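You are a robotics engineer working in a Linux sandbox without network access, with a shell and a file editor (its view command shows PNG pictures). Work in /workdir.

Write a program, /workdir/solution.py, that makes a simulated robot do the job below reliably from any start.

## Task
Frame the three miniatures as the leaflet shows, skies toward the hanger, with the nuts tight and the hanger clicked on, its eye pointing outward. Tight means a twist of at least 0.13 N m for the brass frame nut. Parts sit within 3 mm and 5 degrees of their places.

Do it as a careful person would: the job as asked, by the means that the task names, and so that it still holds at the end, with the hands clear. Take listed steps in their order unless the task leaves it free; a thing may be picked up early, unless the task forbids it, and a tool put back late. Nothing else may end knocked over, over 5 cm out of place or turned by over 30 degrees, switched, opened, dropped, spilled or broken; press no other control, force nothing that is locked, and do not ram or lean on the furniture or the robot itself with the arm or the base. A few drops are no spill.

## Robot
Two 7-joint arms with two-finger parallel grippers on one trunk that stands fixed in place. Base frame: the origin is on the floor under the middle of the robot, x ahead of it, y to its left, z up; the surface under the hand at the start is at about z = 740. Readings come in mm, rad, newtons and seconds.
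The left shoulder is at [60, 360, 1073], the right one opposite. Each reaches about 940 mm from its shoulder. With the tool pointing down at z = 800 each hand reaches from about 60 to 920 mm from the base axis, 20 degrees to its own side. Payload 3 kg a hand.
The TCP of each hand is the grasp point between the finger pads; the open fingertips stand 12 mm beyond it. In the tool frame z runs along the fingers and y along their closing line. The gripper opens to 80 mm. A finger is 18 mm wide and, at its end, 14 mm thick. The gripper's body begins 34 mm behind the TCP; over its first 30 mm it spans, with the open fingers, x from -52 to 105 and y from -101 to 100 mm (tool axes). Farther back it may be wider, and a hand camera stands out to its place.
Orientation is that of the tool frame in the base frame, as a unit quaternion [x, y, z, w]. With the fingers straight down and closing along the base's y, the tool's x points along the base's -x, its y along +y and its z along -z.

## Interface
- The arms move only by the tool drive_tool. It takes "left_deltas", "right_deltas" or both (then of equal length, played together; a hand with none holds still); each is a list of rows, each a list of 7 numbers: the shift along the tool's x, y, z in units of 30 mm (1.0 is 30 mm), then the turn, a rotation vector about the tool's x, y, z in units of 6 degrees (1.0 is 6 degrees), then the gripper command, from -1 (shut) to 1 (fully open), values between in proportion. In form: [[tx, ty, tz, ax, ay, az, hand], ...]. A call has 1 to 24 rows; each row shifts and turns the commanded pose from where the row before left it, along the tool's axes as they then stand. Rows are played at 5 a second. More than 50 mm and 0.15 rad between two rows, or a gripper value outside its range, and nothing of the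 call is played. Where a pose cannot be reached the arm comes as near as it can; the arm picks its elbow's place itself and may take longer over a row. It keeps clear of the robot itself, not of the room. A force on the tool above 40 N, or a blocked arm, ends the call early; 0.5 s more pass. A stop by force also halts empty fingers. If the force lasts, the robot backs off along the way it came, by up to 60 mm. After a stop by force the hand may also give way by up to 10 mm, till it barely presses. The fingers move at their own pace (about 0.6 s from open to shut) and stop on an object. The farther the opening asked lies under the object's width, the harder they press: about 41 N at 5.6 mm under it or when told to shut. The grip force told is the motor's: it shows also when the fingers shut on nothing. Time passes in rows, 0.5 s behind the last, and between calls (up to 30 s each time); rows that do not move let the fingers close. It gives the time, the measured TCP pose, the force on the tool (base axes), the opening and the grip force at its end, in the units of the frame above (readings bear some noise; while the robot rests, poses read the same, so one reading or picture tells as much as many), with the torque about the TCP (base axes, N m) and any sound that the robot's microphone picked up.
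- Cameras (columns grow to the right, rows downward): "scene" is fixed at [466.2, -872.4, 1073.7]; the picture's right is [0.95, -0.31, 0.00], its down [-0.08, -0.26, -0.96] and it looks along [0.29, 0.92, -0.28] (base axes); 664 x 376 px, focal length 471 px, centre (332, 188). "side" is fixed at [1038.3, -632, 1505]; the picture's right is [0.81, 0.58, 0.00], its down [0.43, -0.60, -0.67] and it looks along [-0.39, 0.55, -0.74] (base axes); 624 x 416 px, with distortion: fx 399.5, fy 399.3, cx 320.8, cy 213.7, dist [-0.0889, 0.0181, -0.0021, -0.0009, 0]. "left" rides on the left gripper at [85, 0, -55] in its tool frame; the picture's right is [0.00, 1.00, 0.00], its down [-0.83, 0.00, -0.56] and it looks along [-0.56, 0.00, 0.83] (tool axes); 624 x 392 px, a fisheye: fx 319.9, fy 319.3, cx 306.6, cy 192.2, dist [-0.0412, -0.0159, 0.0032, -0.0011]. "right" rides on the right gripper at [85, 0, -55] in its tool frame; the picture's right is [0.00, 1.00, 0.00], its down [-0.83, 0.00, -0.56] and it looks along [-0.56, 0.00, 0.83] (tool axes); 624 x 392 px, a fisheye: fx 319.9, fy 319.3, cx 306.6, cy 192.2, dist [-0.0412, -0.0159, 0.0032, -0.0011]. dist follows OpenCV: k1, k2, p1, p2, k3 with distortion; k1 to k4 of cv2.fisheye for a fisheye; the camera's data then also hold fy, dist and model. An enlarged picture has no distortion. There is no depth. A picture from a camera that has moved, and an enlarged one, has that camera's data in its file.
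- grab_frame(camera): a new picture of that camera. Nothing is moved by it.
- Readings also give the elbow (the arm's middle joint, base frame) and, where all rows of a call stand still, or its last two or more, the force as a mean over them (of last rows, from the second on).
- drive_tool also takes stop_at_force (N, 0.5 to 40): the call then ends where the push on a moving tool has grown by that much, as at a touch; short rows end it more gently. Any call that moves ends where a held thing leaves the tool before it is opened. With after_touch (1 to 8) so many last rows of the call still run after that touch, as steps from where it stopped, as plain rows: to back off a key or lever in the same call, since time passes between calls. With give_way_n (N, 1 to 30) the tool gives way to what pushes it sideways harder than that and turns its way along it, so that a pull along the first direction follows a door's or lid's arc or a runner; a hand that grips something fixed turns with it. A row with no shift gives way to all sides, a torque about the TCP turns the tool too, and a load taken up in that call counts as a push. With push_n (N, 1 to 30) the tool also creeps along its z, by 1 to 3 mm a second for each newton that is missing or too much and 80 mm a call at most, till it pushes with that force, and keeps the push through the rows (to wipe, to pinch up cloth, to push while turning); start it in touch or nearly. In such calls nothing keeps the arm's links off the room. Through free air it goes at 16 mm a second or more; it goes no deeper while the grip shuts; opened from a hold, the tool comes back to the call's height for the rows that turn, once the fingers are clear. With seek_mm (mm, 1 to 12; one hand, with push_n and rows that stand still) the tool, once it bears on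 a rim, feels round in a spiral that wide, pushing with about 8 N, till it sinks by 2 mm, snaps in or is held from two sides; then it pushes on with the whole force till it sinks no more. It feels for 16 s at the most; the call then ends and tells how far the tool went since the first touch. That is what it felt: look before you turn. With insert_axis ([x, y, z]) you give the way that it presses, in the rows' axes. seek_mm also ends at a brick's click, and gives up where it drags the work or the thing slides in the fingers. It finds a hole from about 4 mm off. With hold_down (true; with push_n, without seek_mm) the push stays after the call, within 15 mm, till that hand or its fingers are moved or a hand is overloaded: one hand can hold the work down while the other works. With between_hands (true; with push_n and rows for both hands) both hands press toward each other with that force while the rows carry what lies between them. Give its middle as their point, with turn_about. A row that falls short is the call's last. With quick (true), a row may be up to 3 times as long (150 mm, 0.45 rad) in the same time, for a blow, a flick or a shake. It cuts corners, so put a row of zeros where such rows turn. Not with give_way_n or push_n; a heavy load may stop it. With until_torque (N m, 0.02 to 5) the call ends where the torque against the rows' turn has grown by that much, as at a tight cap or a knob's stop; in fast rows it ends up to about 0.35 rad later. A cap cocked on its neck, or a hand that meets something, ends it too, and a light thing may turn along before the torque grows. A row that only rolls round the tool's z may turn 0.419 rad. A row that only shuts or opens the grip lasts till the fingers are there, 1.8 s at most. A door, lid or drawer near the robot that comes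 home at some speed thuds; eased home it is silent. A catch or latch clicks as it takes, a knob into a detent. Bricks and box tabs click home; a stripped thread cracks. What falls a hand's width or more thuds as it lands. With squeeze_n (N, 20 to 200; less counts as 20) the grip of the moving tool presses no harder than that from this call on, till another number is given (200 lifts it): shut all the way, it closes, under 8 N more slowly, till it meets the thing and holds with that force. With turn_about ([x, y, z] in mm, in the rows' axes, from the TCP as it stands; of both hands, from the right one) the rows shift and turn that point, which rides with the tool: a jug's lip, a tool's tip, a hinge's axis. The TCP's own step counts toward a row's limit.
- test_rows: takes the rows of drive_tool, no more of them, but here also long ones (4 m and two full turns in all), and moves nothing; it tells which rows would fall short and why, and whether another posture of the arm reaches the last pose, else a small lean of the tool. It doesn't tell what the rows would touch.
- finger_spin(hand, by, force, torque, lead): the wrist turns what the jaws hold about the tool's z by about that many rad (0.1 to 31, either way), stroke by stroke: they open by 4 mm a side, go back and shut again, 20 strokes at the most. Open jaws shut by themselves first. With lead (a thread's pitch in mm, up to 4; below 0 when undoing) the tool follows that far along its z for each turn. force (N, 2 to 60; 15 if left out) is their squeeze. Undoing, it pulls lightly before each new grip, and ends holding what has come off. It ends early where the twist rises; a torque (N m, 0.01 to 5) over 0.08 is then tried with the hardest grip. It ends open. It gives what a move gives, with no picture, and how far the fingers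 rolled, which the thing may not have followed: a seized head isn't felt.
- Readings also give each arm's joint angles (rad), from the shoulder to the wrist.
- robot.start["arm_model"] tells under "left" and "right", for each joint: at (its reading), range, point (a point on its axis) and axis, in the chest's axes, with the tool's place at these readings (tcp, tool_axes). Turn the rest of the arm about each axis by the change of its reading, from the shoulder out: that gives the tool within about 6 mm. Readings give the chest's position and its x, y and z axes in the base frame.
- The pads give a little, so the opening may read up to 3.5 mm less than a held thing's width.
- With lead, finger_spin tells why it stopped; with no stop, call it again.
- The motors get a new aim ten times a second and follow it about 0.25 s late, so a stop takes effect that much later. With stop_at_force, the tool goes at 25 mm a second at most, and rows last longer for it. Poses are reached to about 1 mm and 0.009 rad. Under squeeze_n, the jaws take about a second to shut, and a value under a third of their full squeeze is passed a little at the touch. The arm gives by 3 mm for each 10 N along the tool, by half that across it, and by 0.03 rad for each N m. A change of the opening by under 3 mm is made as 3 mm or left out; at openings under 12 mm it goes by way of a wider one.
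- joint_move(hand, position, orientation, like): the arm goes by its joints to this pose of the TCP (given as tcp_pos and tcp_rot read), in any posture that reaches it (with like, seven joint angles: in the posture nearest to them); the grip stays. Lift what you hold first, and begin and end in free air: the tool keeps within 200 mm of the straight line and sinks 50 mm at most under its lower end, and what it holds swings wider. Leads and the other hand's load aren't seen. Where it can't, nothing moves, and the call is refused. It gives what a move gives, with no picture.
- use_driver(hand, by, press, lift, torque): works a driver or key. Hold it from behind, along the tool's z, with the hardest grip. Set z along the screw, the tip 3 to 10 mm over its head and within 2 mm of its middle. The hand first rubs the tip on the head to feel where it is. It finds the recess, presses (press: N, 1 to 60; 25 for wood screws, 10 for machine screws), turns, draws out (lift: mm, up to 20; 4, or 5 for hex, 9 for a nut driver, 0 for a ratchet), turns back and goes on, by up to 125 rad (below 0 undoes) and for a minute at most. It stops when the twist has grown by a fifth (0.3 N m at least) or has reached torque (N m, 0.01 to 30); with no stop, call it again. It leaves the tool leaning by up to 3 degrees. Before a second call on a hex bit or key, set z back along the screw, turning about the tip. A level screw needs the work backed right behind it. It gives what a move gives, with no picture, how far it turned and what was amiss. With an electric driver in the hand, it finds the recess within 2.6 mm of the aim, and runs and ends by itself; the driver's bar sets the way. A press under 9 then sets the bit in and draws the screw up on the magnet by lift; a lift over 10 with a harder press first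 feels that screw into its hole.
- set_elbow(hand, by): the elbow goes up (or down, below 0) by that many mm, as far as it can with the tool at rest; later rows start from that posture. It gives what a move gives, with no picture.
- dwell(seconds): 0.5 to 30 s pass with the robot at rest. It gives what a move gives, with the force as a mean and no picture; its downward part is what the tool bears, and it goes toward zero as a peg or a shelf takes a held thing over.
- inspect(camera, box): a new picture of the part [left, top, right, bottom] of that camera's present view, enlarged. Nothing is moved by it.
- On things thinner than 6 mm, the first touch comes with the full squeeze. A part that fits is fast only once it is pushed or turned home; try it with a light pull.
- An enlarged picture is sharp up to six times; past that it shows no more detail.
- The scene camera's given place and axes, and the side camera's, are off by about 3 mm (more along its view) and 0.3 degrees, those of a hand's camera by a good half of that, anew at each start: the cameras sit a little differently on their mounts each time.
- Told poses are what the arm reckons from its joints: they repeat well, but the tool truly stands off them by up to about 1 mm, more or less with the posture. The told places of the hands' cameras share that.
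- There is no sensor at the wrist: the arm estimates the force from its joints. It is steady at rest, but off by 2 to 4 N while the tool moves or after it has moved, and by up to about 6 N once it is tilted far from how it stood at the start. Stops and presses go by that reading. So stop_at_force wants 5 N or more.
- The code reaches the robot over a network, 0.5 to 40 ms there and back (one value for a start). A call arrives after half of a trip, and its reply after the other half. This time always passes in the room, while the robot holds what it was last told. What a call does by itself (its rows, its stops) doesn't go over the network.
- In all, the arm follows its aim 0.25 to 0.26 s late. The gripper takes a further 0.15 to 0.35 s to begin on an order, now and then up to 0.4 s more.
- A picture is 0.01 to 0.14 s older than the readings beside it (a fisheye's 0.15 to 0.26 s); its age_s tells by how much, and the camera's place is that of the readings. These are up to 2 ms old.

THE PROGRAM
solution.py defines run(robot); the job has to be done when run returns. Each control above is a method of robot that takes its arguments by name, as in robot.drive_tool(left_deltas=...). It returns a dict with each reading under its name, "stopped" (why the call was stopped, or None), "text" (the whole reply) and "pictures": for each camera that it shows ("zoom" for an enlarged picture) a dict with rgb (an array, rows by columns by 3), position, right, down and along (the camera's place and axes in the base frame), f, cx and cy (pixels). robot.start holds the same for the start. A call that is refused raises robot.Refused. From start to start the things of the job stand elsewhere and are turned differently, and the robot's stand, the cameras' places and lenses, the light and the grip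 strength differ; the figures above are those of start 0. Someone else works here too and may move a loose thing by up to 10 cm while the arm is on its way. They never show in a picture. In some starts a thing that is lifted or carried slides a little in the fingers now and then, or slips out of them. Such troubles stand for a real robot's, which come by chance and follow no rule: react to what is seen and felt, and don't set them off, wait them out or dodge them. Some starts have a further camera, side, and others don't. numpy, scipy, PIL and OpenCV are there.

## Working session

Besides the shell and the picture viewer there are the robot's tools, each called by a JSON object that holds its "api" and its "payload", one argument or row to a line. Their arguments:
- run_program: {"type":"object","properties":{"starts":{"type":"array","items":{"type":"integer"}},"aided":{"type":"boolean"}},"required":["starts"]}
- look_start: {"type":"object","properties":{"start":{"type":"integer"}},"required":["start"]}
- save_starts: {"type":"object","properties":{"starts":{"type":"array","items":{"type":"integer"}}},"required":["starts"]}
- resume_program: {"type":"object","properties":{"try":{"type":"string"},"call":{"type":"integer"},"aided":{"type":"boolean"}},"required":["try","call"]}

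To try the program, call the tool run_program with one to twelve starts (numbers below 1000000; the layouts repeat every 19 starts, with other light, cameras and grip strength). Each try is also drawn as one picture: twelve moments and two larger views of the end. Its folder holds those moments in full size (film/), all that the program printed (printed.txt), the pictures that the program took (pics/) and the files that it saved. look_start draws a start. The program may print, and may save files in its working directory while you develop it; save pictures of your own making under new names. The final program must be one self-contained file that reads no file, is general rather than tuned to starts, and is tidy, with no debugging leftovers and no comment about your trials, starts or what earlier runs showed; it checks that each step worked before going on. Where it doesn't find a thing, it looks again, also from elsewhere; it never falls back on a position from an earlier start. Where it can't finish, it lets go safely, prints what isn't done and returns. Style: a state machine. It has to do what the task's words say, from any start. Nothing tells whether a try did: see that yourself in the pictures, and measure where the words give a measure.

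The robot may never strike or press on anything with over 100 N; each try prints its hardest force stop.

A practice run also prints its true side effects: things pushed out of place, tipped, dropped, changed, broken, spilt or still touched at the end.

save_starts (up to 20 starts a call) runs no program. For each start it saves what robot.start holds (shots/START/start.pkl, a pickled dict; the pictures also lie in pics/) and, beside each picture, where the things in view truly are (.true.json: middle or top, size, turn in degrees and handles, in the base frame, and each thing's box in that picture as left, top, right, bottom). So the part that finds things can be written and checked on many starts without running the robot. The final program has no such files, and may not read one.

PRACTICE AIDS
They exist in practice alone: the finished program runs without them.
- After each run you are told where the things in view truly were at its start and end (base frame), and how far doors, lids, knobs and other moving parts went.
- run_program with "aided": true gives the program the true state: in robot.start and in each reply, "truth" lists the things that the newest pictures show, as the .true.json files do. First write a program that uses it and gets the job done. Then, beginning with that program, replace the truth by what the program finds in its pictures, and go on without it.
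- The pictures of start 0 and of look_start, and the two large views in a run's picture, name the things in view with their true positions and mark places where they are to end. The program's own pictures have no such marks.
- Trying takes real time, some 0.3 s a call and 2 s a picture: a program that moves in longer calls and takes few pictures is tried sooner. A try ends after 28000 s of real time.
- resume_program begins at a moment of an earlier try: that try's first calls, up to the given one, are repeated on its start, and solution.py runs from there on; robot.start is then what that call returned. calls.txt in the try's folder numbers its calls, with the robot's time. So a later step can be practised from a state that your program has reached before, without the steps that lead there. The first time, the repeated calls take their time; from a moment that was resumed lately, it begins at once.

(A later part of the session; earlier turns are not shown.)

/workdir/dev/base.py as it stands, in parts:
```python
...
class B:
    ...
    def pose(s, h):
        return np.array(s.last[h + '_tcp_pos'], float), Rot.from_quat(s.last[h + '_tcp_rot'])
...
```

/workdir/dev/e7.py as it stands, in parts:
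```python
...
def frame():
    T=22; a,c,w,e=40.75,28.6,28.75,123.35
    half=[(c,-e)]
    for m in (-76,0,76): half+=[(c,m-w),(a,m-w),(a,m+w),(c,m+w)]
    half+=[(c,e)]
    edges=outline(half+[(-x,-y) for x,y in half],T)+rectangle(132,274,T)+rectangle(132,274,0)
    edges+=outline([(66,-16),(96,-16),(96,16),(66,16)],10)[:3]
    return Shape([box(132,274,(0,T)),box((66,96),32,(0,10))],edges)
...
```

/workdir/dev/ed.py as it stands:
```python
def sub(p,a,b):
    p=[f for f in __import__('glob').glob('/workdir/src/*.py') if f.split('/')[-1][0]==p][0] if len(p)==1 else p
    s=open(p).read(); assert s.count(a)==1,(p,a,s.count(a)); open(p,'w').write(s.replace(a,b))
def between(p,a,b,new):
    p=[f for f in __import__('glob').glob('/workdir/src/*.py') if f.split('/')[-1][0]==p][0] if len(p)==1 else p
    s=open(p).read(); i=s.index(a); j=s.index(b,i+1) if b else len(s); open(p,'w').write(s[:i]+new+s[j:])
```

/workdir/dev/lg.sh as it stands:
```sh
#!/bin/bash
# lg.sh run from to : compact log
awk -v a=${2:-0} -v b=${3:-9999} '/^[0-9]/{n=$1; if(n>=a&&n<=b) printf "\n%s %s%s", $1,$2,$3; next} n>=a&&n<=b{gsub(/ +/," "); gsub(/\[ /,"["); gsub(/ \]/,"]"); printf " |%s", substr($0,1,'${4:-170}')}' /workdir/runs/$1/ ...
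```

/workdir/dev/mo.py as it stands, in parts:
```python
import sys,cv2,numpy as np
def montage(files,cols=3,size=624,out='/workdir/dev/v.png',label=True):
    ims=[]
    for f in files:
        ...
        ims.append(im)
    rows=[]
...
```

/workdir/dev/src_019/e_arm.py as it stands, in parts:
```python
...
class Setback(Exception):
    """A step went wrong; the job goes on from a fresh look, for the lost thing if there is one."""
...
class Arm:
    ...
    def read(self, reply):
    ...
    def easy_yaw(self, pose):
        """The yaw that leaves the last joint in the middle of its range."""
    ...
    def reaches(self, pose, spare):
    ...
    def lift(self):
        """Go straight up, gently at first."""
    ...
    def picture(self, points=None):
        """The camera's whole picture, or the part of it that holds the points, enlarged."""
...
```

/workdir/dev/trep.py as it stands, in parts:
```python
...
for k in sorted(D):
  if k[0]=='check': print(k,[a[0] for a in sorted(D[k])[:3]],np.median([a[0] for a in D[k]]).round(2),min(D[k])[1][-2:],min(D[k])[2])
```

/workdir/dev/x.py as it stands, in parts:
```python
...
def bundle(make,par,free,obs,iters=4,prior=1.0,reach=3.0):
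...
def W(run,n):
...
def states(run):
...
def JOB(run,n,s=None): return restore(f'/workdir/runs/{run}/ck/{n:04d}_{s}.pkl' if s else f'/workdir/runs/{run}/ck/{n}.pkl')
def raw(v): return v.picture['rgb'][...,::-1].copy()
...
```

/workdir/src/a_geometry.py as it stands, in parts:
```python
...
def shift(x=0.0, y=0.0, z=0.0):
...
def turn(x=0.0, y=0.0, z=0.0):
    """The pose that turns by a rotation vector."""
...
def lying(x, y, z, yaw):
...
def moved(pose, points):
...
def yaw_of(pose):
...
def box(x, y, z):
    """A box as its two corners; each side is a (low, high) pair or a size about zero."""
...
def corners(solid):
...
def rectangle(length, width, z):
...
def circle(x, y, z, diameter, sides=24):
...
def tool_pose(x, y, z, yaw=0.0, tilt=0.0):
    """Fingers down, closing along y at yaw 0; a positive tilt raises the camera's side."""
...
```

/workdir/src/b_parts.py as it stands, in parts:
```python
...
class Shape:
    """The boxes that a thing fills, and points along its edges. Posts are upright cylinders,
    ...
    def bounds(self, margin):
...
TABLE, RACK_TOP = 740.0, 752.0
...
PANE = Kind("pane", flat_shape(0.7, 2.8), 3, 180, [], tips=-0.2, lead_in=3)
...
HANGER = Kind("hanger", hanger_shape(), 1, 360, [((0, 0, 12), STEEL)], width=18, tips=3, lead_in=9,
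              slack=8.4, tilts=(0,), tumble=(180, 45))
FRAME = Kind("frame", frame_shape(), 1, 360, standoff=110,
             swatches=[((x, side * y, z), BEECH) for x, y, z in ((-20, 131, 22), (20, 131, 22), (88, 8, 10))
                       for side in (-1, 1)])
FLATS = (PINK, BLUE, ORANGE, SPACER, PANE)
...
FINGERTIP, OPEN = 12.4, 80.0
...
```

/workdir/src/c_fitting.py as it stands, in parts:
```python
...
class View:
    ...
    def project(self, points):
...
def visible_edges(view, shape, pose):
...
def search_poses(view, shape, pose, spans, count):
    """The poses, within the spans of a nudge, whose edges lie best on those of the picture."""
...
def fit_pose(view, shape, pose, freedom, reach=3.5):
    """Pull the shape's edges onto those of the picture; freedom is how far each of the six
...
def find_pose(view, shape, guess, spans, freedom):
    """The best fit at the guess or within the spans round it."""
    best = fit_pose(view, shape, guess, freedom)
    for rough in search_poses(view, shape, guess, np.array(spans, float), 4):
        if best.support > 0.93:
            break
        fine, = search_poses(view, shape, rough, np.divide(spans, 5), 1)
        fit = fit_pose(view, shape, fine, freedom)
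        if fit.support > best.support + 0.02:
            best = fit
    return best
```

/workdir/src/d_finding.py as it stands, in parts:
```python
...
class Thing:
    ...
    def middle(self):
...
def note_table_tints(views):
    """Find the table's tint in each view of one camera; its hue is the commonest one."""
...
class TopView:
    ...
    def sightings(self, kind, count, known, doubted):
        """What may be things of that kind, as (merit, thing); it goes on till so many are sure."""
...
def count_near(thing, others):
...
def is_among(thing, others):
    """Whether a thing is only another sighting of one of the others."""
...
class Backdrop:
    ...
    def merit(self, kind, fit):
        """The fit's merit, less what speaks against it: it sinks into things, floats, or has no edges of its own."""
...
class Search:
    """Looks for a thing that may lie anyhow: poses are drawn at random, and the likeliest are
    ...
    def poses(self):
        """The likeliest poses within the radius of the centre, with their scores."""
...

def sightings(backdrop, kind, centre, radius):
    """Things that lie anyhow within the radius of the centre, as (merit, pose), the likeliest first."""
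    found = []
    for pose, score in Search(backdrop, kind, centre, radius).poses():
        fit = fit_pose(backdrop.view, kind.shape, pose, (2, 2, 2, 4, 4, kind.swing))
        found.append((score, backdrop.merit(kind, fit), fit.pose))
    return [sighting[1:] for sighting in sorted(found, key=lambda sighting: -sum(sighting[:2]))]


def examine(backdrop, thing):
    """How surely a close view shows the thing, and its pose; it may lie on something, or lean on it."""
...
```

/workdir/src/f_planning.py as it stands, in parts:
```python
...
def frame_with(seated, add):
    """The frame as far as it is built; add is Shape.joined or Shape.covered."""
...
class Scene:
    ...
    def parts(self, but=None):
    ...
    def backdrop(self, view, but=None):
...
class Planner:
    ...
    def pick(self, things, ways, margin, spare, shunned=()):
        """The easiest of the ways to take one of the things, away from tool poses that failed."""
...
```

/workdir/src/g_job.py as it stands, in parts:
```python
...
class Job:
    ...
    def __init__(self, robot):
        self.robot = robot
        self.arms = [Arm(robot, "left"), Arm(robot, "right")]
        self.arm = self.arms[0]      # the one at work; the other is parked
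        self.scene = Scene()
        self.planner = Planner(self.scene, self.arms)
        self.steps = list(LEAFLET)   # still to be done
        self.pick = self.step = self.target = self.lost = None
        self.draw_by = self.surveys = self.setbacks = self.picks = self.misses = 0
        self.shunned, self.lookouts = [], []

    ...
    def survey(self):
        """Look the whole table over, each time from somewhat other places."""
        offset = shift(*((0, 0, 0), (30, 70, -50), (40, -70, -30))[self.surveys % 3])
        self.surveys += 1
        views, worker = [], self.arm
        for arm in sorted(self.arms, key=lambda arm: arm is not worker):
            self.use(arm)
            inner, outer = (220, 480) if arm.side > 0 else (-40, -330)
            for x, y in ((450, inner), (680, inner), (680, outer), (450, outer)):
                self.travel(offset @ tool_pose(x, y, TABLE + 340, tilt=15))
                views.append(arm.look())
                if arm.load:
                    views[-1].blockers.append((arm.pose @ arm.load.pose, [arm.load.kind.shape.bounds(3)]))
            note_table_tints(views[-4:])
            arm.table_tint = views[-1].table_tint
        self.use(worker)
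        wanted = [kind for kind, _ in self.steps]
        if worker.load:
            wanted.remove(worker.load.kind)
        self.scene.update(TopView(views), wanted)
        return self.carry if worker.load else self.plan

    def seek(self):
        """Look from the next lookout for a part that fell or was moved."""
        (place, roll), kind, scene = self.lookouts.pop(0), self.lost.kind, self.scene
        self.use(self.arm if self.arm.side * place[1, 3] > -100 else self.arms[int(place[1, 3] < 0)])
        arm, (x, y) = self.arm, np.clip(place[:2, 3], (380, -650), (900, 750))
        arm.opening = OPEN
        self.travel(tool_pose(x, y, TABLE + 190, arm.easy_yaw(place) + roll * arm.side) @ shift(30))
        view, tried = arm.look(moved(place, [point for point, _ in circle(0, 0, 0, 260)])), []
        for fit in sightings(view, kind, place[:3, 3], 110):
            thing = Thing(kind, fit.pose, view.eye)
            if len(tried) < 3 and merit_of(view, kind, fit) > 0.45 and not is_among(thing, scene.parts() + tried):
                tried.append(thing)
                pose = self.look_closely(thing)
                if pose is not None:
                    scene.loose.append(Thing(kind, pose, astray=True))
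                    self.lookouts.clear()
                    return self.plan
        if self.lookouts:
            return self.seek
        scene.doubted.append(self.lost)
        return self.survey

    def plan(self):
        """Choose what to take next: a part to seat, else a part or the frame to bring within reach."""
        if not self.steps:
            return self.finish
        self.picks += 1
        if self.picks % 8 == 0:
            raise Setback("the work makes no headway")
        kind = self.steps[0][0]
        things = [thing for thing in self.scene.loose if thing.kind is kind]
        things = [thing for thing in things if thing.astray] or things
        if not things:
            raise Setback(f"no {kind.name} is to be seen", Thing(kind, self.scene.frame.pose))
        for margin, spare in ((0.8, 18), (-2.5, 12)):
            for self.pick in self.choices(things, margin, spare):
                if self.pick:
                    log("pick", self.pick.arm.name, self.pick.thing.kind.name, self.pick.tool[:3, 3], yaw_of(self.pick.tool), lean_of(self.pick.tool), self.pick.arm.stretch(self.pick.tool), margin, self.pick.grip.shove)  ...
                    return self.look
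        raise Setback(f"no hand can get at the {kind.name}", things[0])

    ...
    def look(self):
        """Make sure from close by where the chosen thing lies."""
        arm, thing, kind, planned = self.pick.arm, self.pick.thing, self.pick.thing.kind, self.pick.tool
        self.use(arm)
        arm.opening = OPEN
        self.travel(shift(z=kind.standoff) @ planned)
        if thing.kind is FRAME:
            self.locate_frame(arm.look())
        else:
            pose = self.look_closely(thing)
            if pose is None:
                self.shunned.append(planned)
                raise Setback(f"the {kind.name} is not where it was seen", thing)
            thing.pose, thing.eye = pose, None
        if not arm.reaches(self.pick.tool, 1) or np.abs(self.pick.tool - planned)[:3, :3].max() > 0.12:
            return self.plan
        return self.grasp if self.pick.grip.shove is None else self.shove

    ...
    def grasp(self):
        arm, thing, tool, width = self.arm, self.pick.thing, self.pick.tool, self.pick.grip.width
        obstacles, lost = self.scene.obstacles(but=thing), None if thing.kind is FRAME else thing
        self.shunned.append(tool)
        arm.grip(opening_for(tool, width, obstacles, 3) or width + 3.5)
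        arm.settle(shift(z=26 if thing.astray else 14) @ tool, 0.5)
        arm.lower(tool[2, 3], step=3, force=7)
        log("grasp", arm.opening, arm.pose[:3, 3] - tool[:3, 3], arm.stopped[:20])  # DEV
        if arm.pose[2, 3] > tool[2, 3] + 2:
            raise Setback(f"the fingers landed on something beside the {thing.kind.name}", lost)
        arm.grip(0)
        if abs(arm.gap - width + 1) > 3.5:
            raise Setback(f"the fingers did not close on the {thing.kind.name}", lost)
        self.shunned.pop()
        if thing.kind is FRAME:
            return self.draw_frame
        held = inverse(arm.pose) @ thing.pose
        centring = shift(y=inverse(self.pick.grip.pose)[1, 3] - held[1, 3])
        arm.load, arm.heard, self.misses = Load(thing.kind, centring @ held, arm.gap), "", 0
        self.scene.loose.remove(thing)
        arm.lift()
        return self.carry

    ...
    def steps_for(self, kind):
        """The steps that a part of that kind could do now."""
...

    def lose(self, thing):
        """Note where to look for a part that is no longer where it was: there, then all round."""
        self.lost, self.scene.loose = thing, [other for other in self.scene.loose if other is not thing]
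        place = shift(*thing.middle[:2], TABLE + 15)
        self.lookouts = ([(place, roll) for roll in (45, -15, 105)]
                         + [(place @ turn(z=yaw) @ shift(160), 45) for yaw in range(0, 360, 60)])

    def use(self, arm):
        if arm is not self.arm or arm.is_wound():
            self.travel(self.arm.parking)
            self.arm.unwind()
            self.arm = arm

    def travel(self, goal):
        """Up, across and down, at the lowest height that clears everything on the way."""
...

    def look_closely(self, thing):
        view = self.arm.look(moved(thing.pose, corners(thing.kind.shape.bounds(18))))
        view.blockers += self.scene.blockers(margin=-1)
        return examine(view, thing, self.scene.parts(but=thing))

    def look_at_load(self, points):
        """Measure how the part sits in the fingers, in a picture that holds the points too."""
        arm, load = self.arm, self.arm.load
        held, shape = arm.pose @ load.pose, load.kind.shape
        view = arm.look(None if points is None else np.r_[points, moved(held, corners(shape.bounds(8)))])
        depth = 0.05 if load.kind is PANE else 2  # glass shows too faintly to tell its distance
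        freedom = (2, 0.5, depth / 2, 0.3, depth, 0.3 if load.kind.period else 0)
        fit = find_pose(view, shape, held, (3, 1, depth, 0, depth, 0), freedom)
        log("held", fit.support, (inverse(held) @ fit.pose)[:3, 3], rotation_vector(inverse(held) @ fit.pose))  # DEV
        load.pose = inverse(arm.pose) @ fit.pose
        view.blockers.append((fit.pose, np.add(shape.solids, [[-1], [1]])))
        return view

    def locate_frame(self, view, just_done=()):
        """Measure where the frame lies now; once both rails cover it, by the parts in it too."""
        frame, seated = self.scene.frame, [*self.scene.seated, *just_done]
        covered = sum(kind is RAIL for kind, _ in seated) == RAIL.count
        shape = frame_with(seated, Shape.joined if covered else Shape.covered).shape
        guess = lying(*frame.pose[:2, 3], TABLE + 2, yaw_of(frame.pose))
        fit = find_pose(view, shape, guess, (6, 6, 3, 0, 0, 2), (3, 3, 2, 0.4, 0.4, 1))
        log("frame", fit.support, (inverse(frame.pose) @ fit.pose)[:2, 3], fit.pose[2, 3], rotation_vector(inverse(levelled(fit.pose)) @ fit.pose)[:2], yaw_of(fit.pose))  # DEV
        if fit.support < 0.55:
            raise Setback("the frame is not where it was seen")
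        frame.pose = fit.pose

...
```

```bash
cd /workdir && export OMP_NUM_THREADS=1 && sed -i "s/  if k\[0\]=='check': print/  if k[0]!='held': print/" dev/trep.py && cat > dev/tex.py <<'E'
exec(open('/workdir/dev/x.py').read())
import collections; D=collections.defaultdict(list)
log=lambda *a:None
for r in eval(sys.argv[1]):
    S=states(r)
    for a,b,c in zip(S,S[1:],S[2:]):
        if b[1]=='look' and b[2] and c[1]=='grasp':
            j=JOB(r,a[3]); t=j.pick.thing; k=t.kind
            if k is FRAME or t.astray: continue
            ref=JOB(r,b[3]).pick.thing.pose
            if k is HANGER: t.pose=t.pose@shift(18)@turn(z=180)
            if k is PANE and len(D[k.name])%2: t.pose=shift(15)@t.pose
            t0=time.time(); m,p=examine(j.scene.backdrop(W(r,b[2][0]),t),t)
            D[k.name].append((round(float(m),2),round(float(np.linalg.norm((p-ref)[:3,3])),1),round(time.time()-t0),r[-2:],b[2][0]))
for k,v in D.items(): print(k[:6],sorted(v)[:2],'med',np.median([x[0] for x in v]).round(2),'err',max(v,key=lambda x:x[1]),'t',np.mean([x[2] for x in v]).round(1))
E
R='["019_start%d"%s for s in (21,45,54)]+["016_start%d"%s for s in (55,91,43)]+["017_start16","017_start8"]'
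(python3 dev/trep.py "$R" > /tmp/c0 2>&1 &  python3 dev/tex.py "$R" > /tmp/c1 2>&1; wait); cat /tmp/c0 /tmp/c1 | sed 's/np.float64//g' | tr -d "'"
```

```text
(cal, , ) [0.91, 0.91, 0.92] 0.94 55 0
(check, check, bar) [0.82, 0.83, 0.83] 0.95 45 543
(check, check, hanger) [0.86, 0.87, 0.88] 0.89 43 557
(check, check, iature) [(0.68), (0.72), (0.73)] 0.94 21 81
(check, check, nut) [0.72, 0.73, 0.78] 0.85 45 867
(check, check, pane) [(0.69), (0.7), (0.74)] 0.84 91 198
(check, check, rail) [0.81, 0.84, 0.85] 0.88 54 483
(check, check, spacer) [0.77, 0.78, 0.79] 0.84 21 145
(frame, align, bar) [0.76, 0.79, 0.79] 0.95 21 485
(frame, align, hanger) [0.63, 0.66, 0.66] 0.7 55 636
(frame, align, iature) [0.63, 0.7, 0.84] 0.96 21 93
(frame, align, nut) [0.61, 0.65, 0.67] 0.71 54 496
(frame, align, pane) [0.83, 0.84, 0.84] 0.9 54 295
(frame, align, rail) [0.82, 0.83, 0.87] 0.92 21 594
(frame, align, spacer) [0.87, 0.88, 0.89] 0.94 21 155
(frame, check, bar) [0.83, 0.84, 0.85] 0.92 21 495
(frame, check, hanger) [0.6, 0.64, 0.67] 0.68 54 871
(frame, check, iature) [0.69, 0.76, 0.86] 0.96 21 102
(frame, check, nut) [0.55, 0.6, 0.65] 0.72 54 524
(frame, check, pane) [0.85, 0.86, 0.88] 0.93 54 304
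(frame, check, rail) [0.67, 0.73, 0.74] 0.82 43 340
(frame, check, spacer) [0.84, 0.88, 0.89] 0.95 21 163
(frame, draw_frame, ) [0.86, 0.86, 0.87] 0.87 21 58
(post, align, hanger) [0.0, 0.59, 0.64] 0.66 91 545
(post, align, nut) [0.7, 0.7, 0.71] 0.76 55 543
(u, check, bar) [-0.68, -0.67, -0.63] -0.28 21 446
(u, check, hanger) [-0.35, -0.35, -0.31] -0.24 43 557
(u, check, iature) [-0.51, -0.48, -0.47] -0.37 21 81
(u, check, nut) [-1.09, -1.01, -0.6] -0.41 91 367
(u, check, pane) [-1.06, -0.94, -0.84] -0.28 54 321
(u, check, rail) [-0.57, -0.43, -0.38] -0.32 21 603
(u, check, spacer) [-0.72, -0.72, -0.6] -0.26 t8 92
nut [(0.79, 0.1, 10, 55, 441), (0.83, 0.0, 0, 54, 690)] med 0.86 err (0.86, 1.7, 9, 21, 786) t 1.4
pink m [(0.99, 0.0, 0, 16, 24), (0.99, 0.0, 0, 21, 65)] med 0.99 err (0.99, 0.0, 0, 21, 65) t 0.0
blue m [(0.95, 0.0, 0, 21, 86), (0.95, 0.0, 0, 45, 45)] med 0.99 err (0.95, 0.0, 0, 21, 86) t 0.0
orange [(0.9, 20.6, 9, 16, 62), (0.94, 0.0, 0, 43, 61)] med 0.96 err (0.9, 20.6, 9, 16, 62) t 1.0
spacer [(0.85, 0.0, 11, 54, 99), (0.86, 0.0, 10, 54, 82)] med 0.92 err (0.92, 0.0, 1, 21, 128) t 2.2
pane [(0.93, 0.0, 0, 43, 176), (0.93, 0.0, 0, 55, 149)] med 0.95 err (0.95, 0.0, 0, 21, 183) t 4.9
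rail [(0.88, 0.0, 0, 21, 243), (0.88, 0.0, 0, 45, 582)] med 0.92 err (0.94, 0.6, 0, 43, 323) t 0.1
bar [(0.7, 0.0, 11, 45, 457), (0.73, 0.0, 10, 54, 355)] med 0.91 err (0.87, 2.0, 9, t8, 203) t 1.2
hanger [(0.85, 0.0, 15, 43, 542), (0.87, 0.0, 15, 55, 629)] med 0.9 err (0.94, 0.2, 15, 55, 610) t 15.6
```

```bash
cd /workdir && export OMP_NUM_THREADS=1 && cat >> dev/x.py <<'E'
def marks(v,shape,f):
    im=raw(v)
    for p in v.project(moved(f.pose,shape.points[visible_edges(v,shape,f.pose)])): cv2.circle(im,(int(p[0]+.5),int(p[1]+.5)),1,(0,0,255),-1)
    for p in f.marks: cv2.circle(im,(int(p[0]+.5),int(p[1]+.5)),1,(0,255,0),-1)
    return im
def before(r,n):
    S=states(r); i=[k for k,s in enumerate(S) if n in s[2]][0]; return JOB(r,S[i-1][3])
E
cat > /tmp/a.py <<'E'
exec(open('/workdir/dev/x.py').read())
ims=[]
for r,n in (('017_start16',62),('019_start45',457),('019_start54',355)):
    j=before(r,n); t=j.pick.thing; v=W(r,n); b=j.scene.backdrop(v,t); m,p=examine(b,t); f=fit_pose(v,t.kind.shape,p,(.01,)*6); print(f.support,b.merit(t.kind,f),b.last,[x['centre'] for x in v.picture['truth'] if t.kind.name[:3] in x['name']])
    ims.append(marks(v,t.kind.shape,f))
j=JOB('019_start54',524,'check'); v=W('019_start54',526); sh=frame_with(j.scene.seated+[j.step],Shape.joined).shape
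ims.append(marks(v,sh,find_pose(v,sh,j.scene.frame.pose,(6, 6, 3, 0, 0, 2), (3, 3, 2, 0.4, 0.4, 1))))
montage(ims,4,480)
E
python3 /tmp/a.py
```

```text
examine orange miniature 0.9 [11.31 10.2   2.69] [515.14 497.72 751.64] 0.24
0.9040648433119102 0.9040648433119102 (np.float64(-3.534179460831033), np.float64(0.0)) [[515.0, 498.0, 754.0]]
examine bar 0.7 [-0.21  0.88  0.31] [ 887.62 -401.91  741.04] 0.24
0.6906819329013845 0.6906819329013845 (np.float64(-4.295450334408513), np.float64(0.0)) [[776.0, 164.0, 764.0], [775.0, -64.0, 764.0], [912.0, -248.0, 748.0], [889.0, -402.0, 748.0]]
examine bar 0.73 [-1.2  -1.81  2.8 ] [ 361.65 -214.66  739.88] 0.39
0.7336733590222767 0.6980091877818322 (np.float64(-3.256436606274851), np.float64(0.0)) [[598.0, -39.0, 764.0], [363.0, -214.0, 748.0], [437.0, -288.0, 748.0], [702.0, -279.0, 748.0]]
```

View /workdir/dev/v.png

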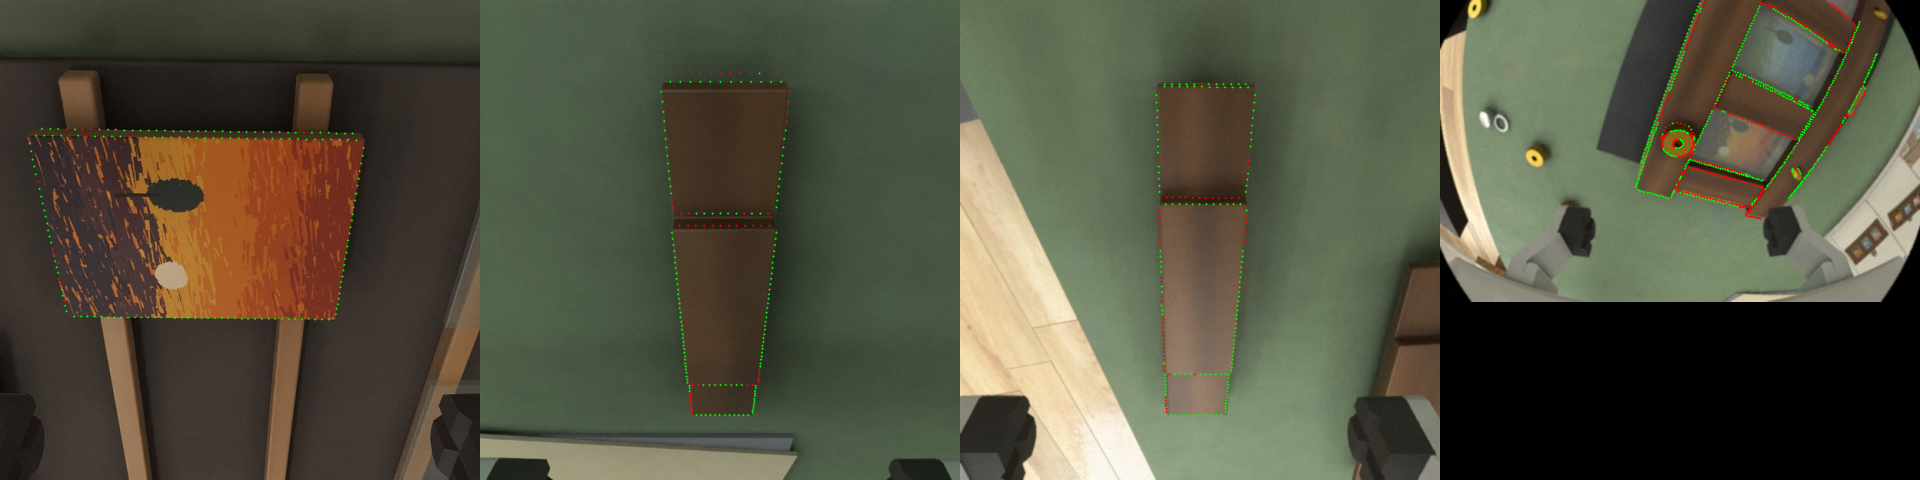

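```bash
cd /workdir && export OMP_NUM_THREADS=1 && cat > /tmp/e.py <<'E'
exec(open('dev/ed.py').read())
between('c','    for rough in search_poses(view, shape, guess','','''    for rough in search_poses(view, shape, guess, np.array(spans, float), 4):
        if best.support > 0.93:
            break
        for fine in search_poses(view, shape, rough, np.divide(spans, 4), 2):
            fit = fit_pose(view, shape, fine, freedom)
            if fit.support > best.support + 0.02:
                best = fit
    return best
''')
between('d','def sightings(backdrop','        fit = fit_pose(backdrop','''def sightings(backdrop, kind, centre, radius, seats=()):
    """Things that lie anyhow within the radius of the centre, or in a seat, as (merit, pose), the likeliest first."""
    found = []
    for pose, score in [*Search(backdrop, kind, centre, radius).poses(), *((seat, 0.5) for seat in seats)]:
''')
between('g','    def seek(self)','    def plan(self)','''    def seek(self):
        """Look from the next lookout, each time turned another way, for a part that fell or was moved."""
        place, kind, scene = shift(*self.lookouts.pop(0), TABLE + 15), self.lost.kind, self.scene
        self.use(self.arm if self.arm.side * place[1, 3] > -100 else self.arms[int(place[1, 3] < 0)])
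        arm, (x, y) = self.arm, np.clip(place[:2, 3], (380, -650), (900, 750))
        arm.opening = OPEN
        self.travel(tool_pose(x, y, TABLE + 190, arm.easy_yaw(place) + next(self.rolls) * arm.side) @ shift(30))
        view, tried = arm.look(moved(place, [point for point, _ in circle(0, 0, 0, 260)])), {}
        with contextlib.suppress(Setback):
            self.locate_frame(view)
        seats = [scene.frame.pose @ seat for _, seat in self.steps_for(kind)]
        for merit, pose in sightings(scene.backdrop(view), kind, place[:3, 3], 110, seats):
            thing = Thing(kind, pose, view.eye, astray=True)
            if len(tried) == 3 or max(tried.values(), default=0) > 0.15:
                break
            if merit > 0.38 and not is_among(thing, [*scene.parts(), *tried]):
                tried[thing] = self.look_closely(thing)
        if max(tried.values(), default=0) > 0:
            scene.loose.append(max(tried, key=tried.get))
            self.lookouts.clear()
            return self.plan
        return self.seek if self.lookouts else self.survey

''')
between('g','''        else:
            pose = self.look_closely(thing)''','        if not arm.reaches(self.pick.tool, 1)','''        elif self.look_closely(thing) < 0:
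            self.shunned.append(planned)
            self.scene.doubted.append(thing)
            raise Setback(f"the {kind.name} is not where it was seen", thing)
''')
sub('g','''        raise Setback(f"no hand can get at the''','''        self.scene.doubted.append(things[0])
        raise Setback(f"no hand can get at the''')
sub('g','Thing(kind, self.scene.frame.pose))','Thing(kind, self.scene.frame.pose, astray=True))')
between('g','    def lose(self','    def use(self','''    def lose(self, thing):
        """Note where to look for a part that is not where it was: there, then round its last sure place.
        If only a survey had shown it, another survey comes first."""
        self.scene.loose = [other for other in self.scene.loose if other is not thing]
        is_new = self.lost is None or self.lost.kind is not thing.kind
        if is_new or (thing.eye is None and not thing.astray):
            self.lost = thing
        if thing.eye is None or not is_new:
            around = [(0, 0), (0, 0), *(point[:2] for point, _ in circle(0, 0, 0, 280, 6))]
            self.lookouts = [thing.middle[:2], *(self.lost.middle[:2] + around)]

''')
between('g','    def look_closely','    def look_at_load','''    def look_closely(self, thing):
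        """Measure a part's pose; gives how clearly it shows, and less than 0 if it is not there."""
        view = self.arm.look(moved(thing.pose, corners(thing.kind.shape.bounds(18))))
        merit, pose = examine(self.scene.backdrop(view, but=thing), thing)
        doubts = min(3, count_near(Thing(thing.kind, pose), self.scene.doubted))
        clarity = merit - (0.72 if thing.kind in FLATS else 0.62) - 0.025 * doubts
        if clarity > 0:
            thing.pose, thing.eye = pose, None
        return clarity

''')
sub('g','''        self.scene.loose.remove(thing)
        arm.lift()''','''        self.scene.loose.remove(thing)
        self.lost = None
        arm.lift()''')
sub('g','''        self.draw_by = self.surveys = self.setbacks''','''        self.offsets = itertools.cycle([shift(), shift(30, 70, -50), shift(40, -70, -30)])
        self.rolls = itertools.cycle([45, -15, 105])
        self.draw_by = self.setbacks''')
sub('g','''        offset = shift(*((0, 0, 0), (30, 70, -50), (40, -70, -30))[self.surveys % 3])
        self.surveys += 1
        views, worker = [], self.arm
''','''        offset, views, worker = next(self.offsets), [], self.arm
''')
sub('g','        if fit.support < 0.55:\n            raise Setback("the frame is not','        if fit.support < (0.47 if covered else 0.55):\n            raise Setback("the frame is not')
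E
python3 /tmp/e.py; python3 /tmp/a.py | grep examine; dev/lg.sh 019_start14 47 130 75 | sed 's/ miniature//g' | cut -c1-230; dev/lg.sh 019_start54 152 260 70| cut -c1-200
```

```text
examine orange miniature 0.9 [11.31 10.2   2.69] [515.14 497.72 751.64] 0.24
examine bar 0.74 [ 1.23  0.98 -0.03] [ 889.06 -401.7   740.7 ] 0.49
examine bar 0.73 [-1.2  -1.81  2.8 ] [ 361.65 -214.66  739.88] 0.39
47 align[1] | INJECT blue | SETBACK the blue slipped out of the fingers
51 seek[1] | examine blue 0.98 [0.06 -0.04 -0.25] [711.55 200.18 768.83] 19.6
54 plan[1] | SETBACK no hand can get at the blue
55 seek[1] | examine blue 0.98 [-8.36 2.88 11.41] [711.31 200.21 768.88] 19.8
58 plan[1] | pick left blue [711.98 199.69 802.42] -90.3 0.0 586.87 -2.5 [-0.
58 look[1] | examine blue 0.96 [0.17 -0.13 -0.04] [711.46 200.1 768.77] 19.78
65 seek[1] | examine blue 0.94 [-0.1 -0.09 -0.23] [711.39 197.16 761.56] 7.14
68 plan[1] | SETBACK no hand can get at the blue
69 seek[1] | examine blue 0.94 [-0.05 -0.09 -0.29] [711.22 196.98 761.98] 7.2
72 plan[1] | pick left blue [711.53 197.01 784.44] 4.13 0.0 589.3 -2.5 [-0. -
72 look[1] | examine blue 0.97 [-0.06 0.19 0.18] [711.17 197.16 762.17] 7.28
79 seek[1] | examine blue 0.94 [-1.9 1.83 9.34] [711.16 173.72 761.85] 9.0
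82 plan[1] | pick left blue [711.53 173.59 786.59] -86.18 0.0 595.02 0.8 [-0.
82 look[1] | examine blue 0.95 [-0.1 0.23 -0.1] [711.03 173.95 761.78] 8.86
89 seek[1] | examine blue 0.7 [-6.9 1.11 3.71] [705.97 151.57 755.81] 25.77 | examine blue 0.73 [-5.93 -3.39 -8.73] [706.38 151.68 755.99] 24. | examine blue 0.73 [13.97 -8.38 -19.32] [712.55 151.39 754.32] 13
94 seek[1] | examine blue 0.84 [-0.09 -0.62 -0.72] [711.66 153.15 759.85] 10.
97 plan[1] | pick left blue [712.09 153.06 785.22] -86.09 0.0 601.61 -2.5 [21
97 look[1] | examine blue 0.96 [-0.19 0.5 0.69] [711.55 153.6 760.58] 10.24
104 seek[1] | examine blue 0.72 [-0.34 0.22 0.51] [715.18 151.13 759.03] 9.47 | examine blue 0.77 [-17.98 0.4 1.44] [710.73 150.41 757.68] 20.29
108 plan[1] | SETBACK the work makes no headway
109 survey[1] | survey 0.88 ('fram', 725, 150, 743, 0, 0.88) ('blue', 711, 150, 758, 3, 9.
127 plan[1] | pick left blue [724.9 151. 764.37] 1.54 11.53 655.79 0.8 None
127 look[1] | examine blue 0.83 [3.87 0.45 2.83] [715.3 151.19 759.] 9.49
129 plan[1] | SETBACK no hand can get at the blue
130 seek[1] | examine blue 0.71 [0.14 0.23 0.96] [711.01 151.07 758.55] 18.88 | examine blue 0.77 [11.86 -4.53 -14.23] [715.26 151.27 758.3] 9.3
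152 align[6] | SETBACK the pane slipped out of the fingers
155 seek[6] | examine pane 0.93 [-0.67 0.16 -0.48] [613.02 269.85 749.02] 13.42
158 plan[6] | pick left pane [589.28 268.78 754.93] 1.33 0.51 464.01 -2.5 None
158 look[6] | examine pane 0.96 [0.5 0.12 0.59] [612.54 269.59 749.58] 13.99
160 grasp[6] | settle 0 [-0.02 0.24 -0.26] -0.19 | grasp 59.5 [0.28 0.14 21.54] stopped in row 4 (le | SETBACK the fingers landed on something beside the pane
164 seek[6] | examine pane 0.83 [-0.73 0.36 -0.78] [613.22 269.55 748.45] 13.37
167 plan[6] | pick left pane [613.23 269.23 770.29] -88.85 0.0 481.99 -2.5 [25. 0.]
167 look[6] | examine pane 0.89 [0.41 -0.27 0.99] [612.81 269.58 749.48] 13.66
174 seek[6] | examine pane 0.81 [0.39 -0.08 -0.39] [627.92 270.07 749.61] 14.43
177 plan[6] | pick left pane [627.93 269.72 771.83] -90.12 0.0 495.85 0.8 [25. 0.]
177 look[6] | examine pane 0.9 [0.78 0.12 0.07] [628.7 270.17 749.71] 14.15
184 seek[6] | examine pane 0.81 [-0.34 0.19 0.66] [647.83 269.77 749.6] 14.39
187 plan[6] | pick left pane [659.75 269.02 754.79] -0.96 0.32 531.13 0.8 None
187 look[6] | examine pane 0.98 [0.91 -0.28 -0.43] [648.74 269.59 749.11] 14.06
189 grasp[6] | settle 0 [0.02 -0.07 -1.15] -0.06 | grasp 59.5 [0.32 0.23 10.35] stopped in row 7 (le | SETBACK the fingers landed on something beside the pane
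193 seek[6] | examine pane 0.82 [-0.49 0.08 -0.04] [648.66 269.49 748.61] 13.82
196 plan[6] | pick left pane [672.54 268.53 753.76] -1.03 0.91 545.78 0.8 None
196 look[6] | examine pane 0.95 [0.08 0.08 0.61] [648.75 269.43 749.22] 14.1
198 grasp[6] | settle 0 [-0.2 0.43 -0.21] -0.07 | grasp 59.5 [0.2 0.13 1.49]  | SETBACK the pane slipped out of the fingers
207 seek[6] | examine pane 0.82 [-0.8 0.23 -1.05] [648.99 259.67 747.5] 10.96
210 plan[6] | pick left pane [672.75 256.9 754.02] -5.62 0.9 547.69 0.8 None
210 look[6] | examine pane 0.95 [-0.03 -0.23 0.32] [649.04 259.82 747.86] 11.38
212 grasp[6] | settle 0 [-0.16 0.07 0.1] 0.19 | grasp 59.5 [-0.46 0.57 1.8] stopped in row 10 (l | SETBACK the fingers did not close on the pane
218 seek[6] | examine pane 0.93 [0.8 -0.31 -2.66] [646.77 241.7 741.7] 0.23
221 plan[6] | SETBACK the work makes no headway
222 survey[6] | survey 1.0 ('fram', 587, 72, 743, 5, 1.0) ('pane', 647, 242, 742, -8,
240 plan[6] | pick left pane [646.62 241.73 757.22] -97.97 0.0 521.66 0.8 [21.65 12
240 look[6] | examine pane 0.92 [0.51 0.46 0.8] [647.19 242.12 742.82] 0.28
247 seek[6] | examine pane 0.96 [0.61 -0. -1.05] [655.69 246.76 742.37] 0.05
250 plan[6] | pick left pane [667.48 245.29 754.61] -7.08 0.0 541.57 0.8 None
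250 look[6] | examine pane 0.92 [0.32 -0.08 0.] [655.98 246.64 742.42] 0.05
252 grasp[6] | settle 2 [-0.18 0.02 -0.35] -0.04 | grasp 59.5 [0.22 0.42 1.55] stopped in row 10 (l
259 align[6] | held 0.81 [0.53 -0.03 -0.01] [0.01 -0. 0.12] | frame 0.88 [1.03 -0.4] 742.49 [0.09 0.01] 4.59
```

```bash
cd /workdir && export OMP_NUM_THREADS=1 && cat > /tmp/a.py <<'E'
exec(open('/workdir/dev/x.py').read())
def make(p):
    xs=[r*p['row']+s*p['d'] for r in(-1,0,1) for s in(-1,1)]
    sol=[box(p['w'],p['l'],(0,p['h']))+(x,0,0) for x in xs]
    ed=rectangle(p['L'],p['W'],p['t'])+[np.add(e,(x,0,0)) for x in xs for e in rectangle(p['w'],p['l'],p['h'])]
    return Shape(sol,ed,spacing=3)
ims=[]
for r in ('019_start8','019_start23','019_start51','019_start11'):
    st=[s for s in states(r) if s[1]=='survey' and len(s[2])==8][1:]; 
    if not st: continue
    vs=[W(r,n) for n in st[0][2]]; note_table_tints(vs[:4]); note_table_tints(vs[4:])
    s0=[s for s in states(r) if s[1]=='survey'][0]; c=np.mean([t.pose[:3,3] for t in JOB(r,s0[3]).scene.loose if t.kind in FLATS],0)
    par=dict(row=112,d=28,w=8,l=250,h=12,L=306,W=256,t=2); sh=make(par); obs=[]
    for v in vs[:8]:
        f=find_pose(v,sh,lying(c[0],c[1],740,0),(8,12,0,0,0,0),(3,3,1,0,0,1))
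        if f.support>.45 and v.picture['hand']=='left': obs.append([v,f.pose,(3,3,1,0,0,1)])
    sh=bundle(make,par,list(par),obs,6,3,4); print(c,obs[0][3].pose[:3,3],yaw_of(obs[0][3].pose)); ims.append(marks(obs[-1][0],sh,fit_pose(obs[-1][0],sh,obs[-1][3].pose,(1,1,1,0,0,1))))
montage(ims,3,624)
E
python3 /tmp/a.py
```

```text
{'row': 98.94, 'd': 24.87, 'w': 3.61, 'l': 272.11, 'h': 47.23, 'L': 206.4, 'W': 218.38, 't': 67.43} support 0.63 0.56
[614.91 507.11 752.37] [618.19 511.7  742.41] -0.17396189065095538
{'row': 93.55, 'd': 23.8, 'w': 9.26, 'l': 267.39, 'h': 98.73, 'L': 269.13, 'W': 261.18, 't': 39.84} support 0.17 0.09
[565.55 511.82 753.48] [568.48 506.82 736.53] -0.47314874124949313
{'row': 107.65, 'd': 27.18, 'w': 10.14, 'l': 201.91, 'h': 16.04, 'L': 316.51, 'W': 217.36, 't': 79.19} support 0.47 0.4
[665.82 414.38 752.54] [660.98 407.22 743.87] -0.44771721053389796
```

View /workdir/dev/v.png

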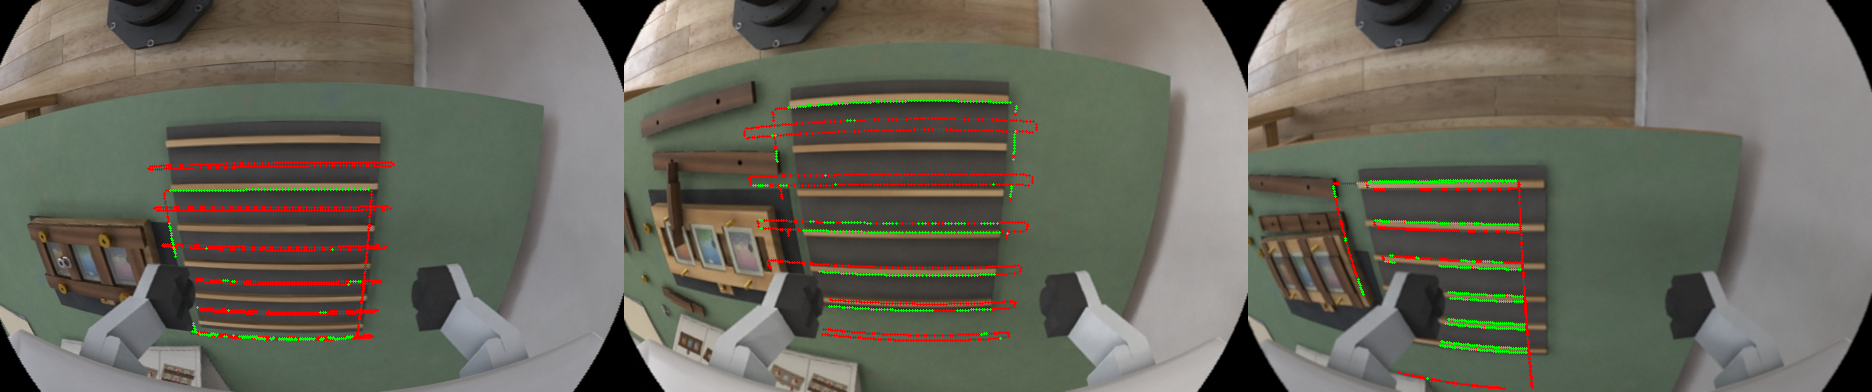

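```bash
cd /workdir && ls && ls src dev && wc -l src/* && cat dev/build.sh
```

```text
dev
pics
runs
shots
solution.py
src
start0
dev:
base.py
build.sh
cal.pkl
corr.pkl
drops.pkl
dry.py
e1.py
e10.py
e11.py
e12.py
e2.py
e3.py
e4.py
e5.py
e6.py
e7.py
e8.py
e9.py
ed.py
fing.pkl
g1.py
g2.py
g3.py
g4.py
g5.py
g6.py
lg.sh
lib0.py
looks.py
m_left0.png
m_left1.png
m_right0.png
m_right1.png
m_scene0.png
m_scene1.png
m_side0.png
m_side1.png
mk6.sh
mkdrops.py
mo.py
mont.py
panes.pkl
panes.py
sh.py
shape0.py
src_019
t.py
t2.py
tclose.py
tdrop.py
tex.py
tex2.py
tfind.py
trep.py
ts.py
ts2.py
ts3.py
tsv.py
tsv1.py
u.py
v.png
v1.png
w.py
wrap.py
x.py

src:
a_geometry.py
b_parts.py
c_fitting.py
d_finding.py
e_arm.py
f_planning.py
g_job.py
  126 src/a_geometry.py
  218 src/b_parts.py
  184 src/c_fitting.py
  416 src/d_finding.py
  209 src/e_arm.py
  333 src/f_planning.py
  447 src/g_job.py
 1933 total
#!/bin/bash
# build.sh [extra files]: practice build; build.sh final: clean build
cd /workdir
if [ "$1" = final ]; then cat src/*.py | grep -v '# DEV$' > solution.py; else cat src/*.py dev/wrap.py "$@" > solution.py; fi
python3 -c "import ast;ast.parse(open('/workdir/solution.py').read())"; wc -l solution.py
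```

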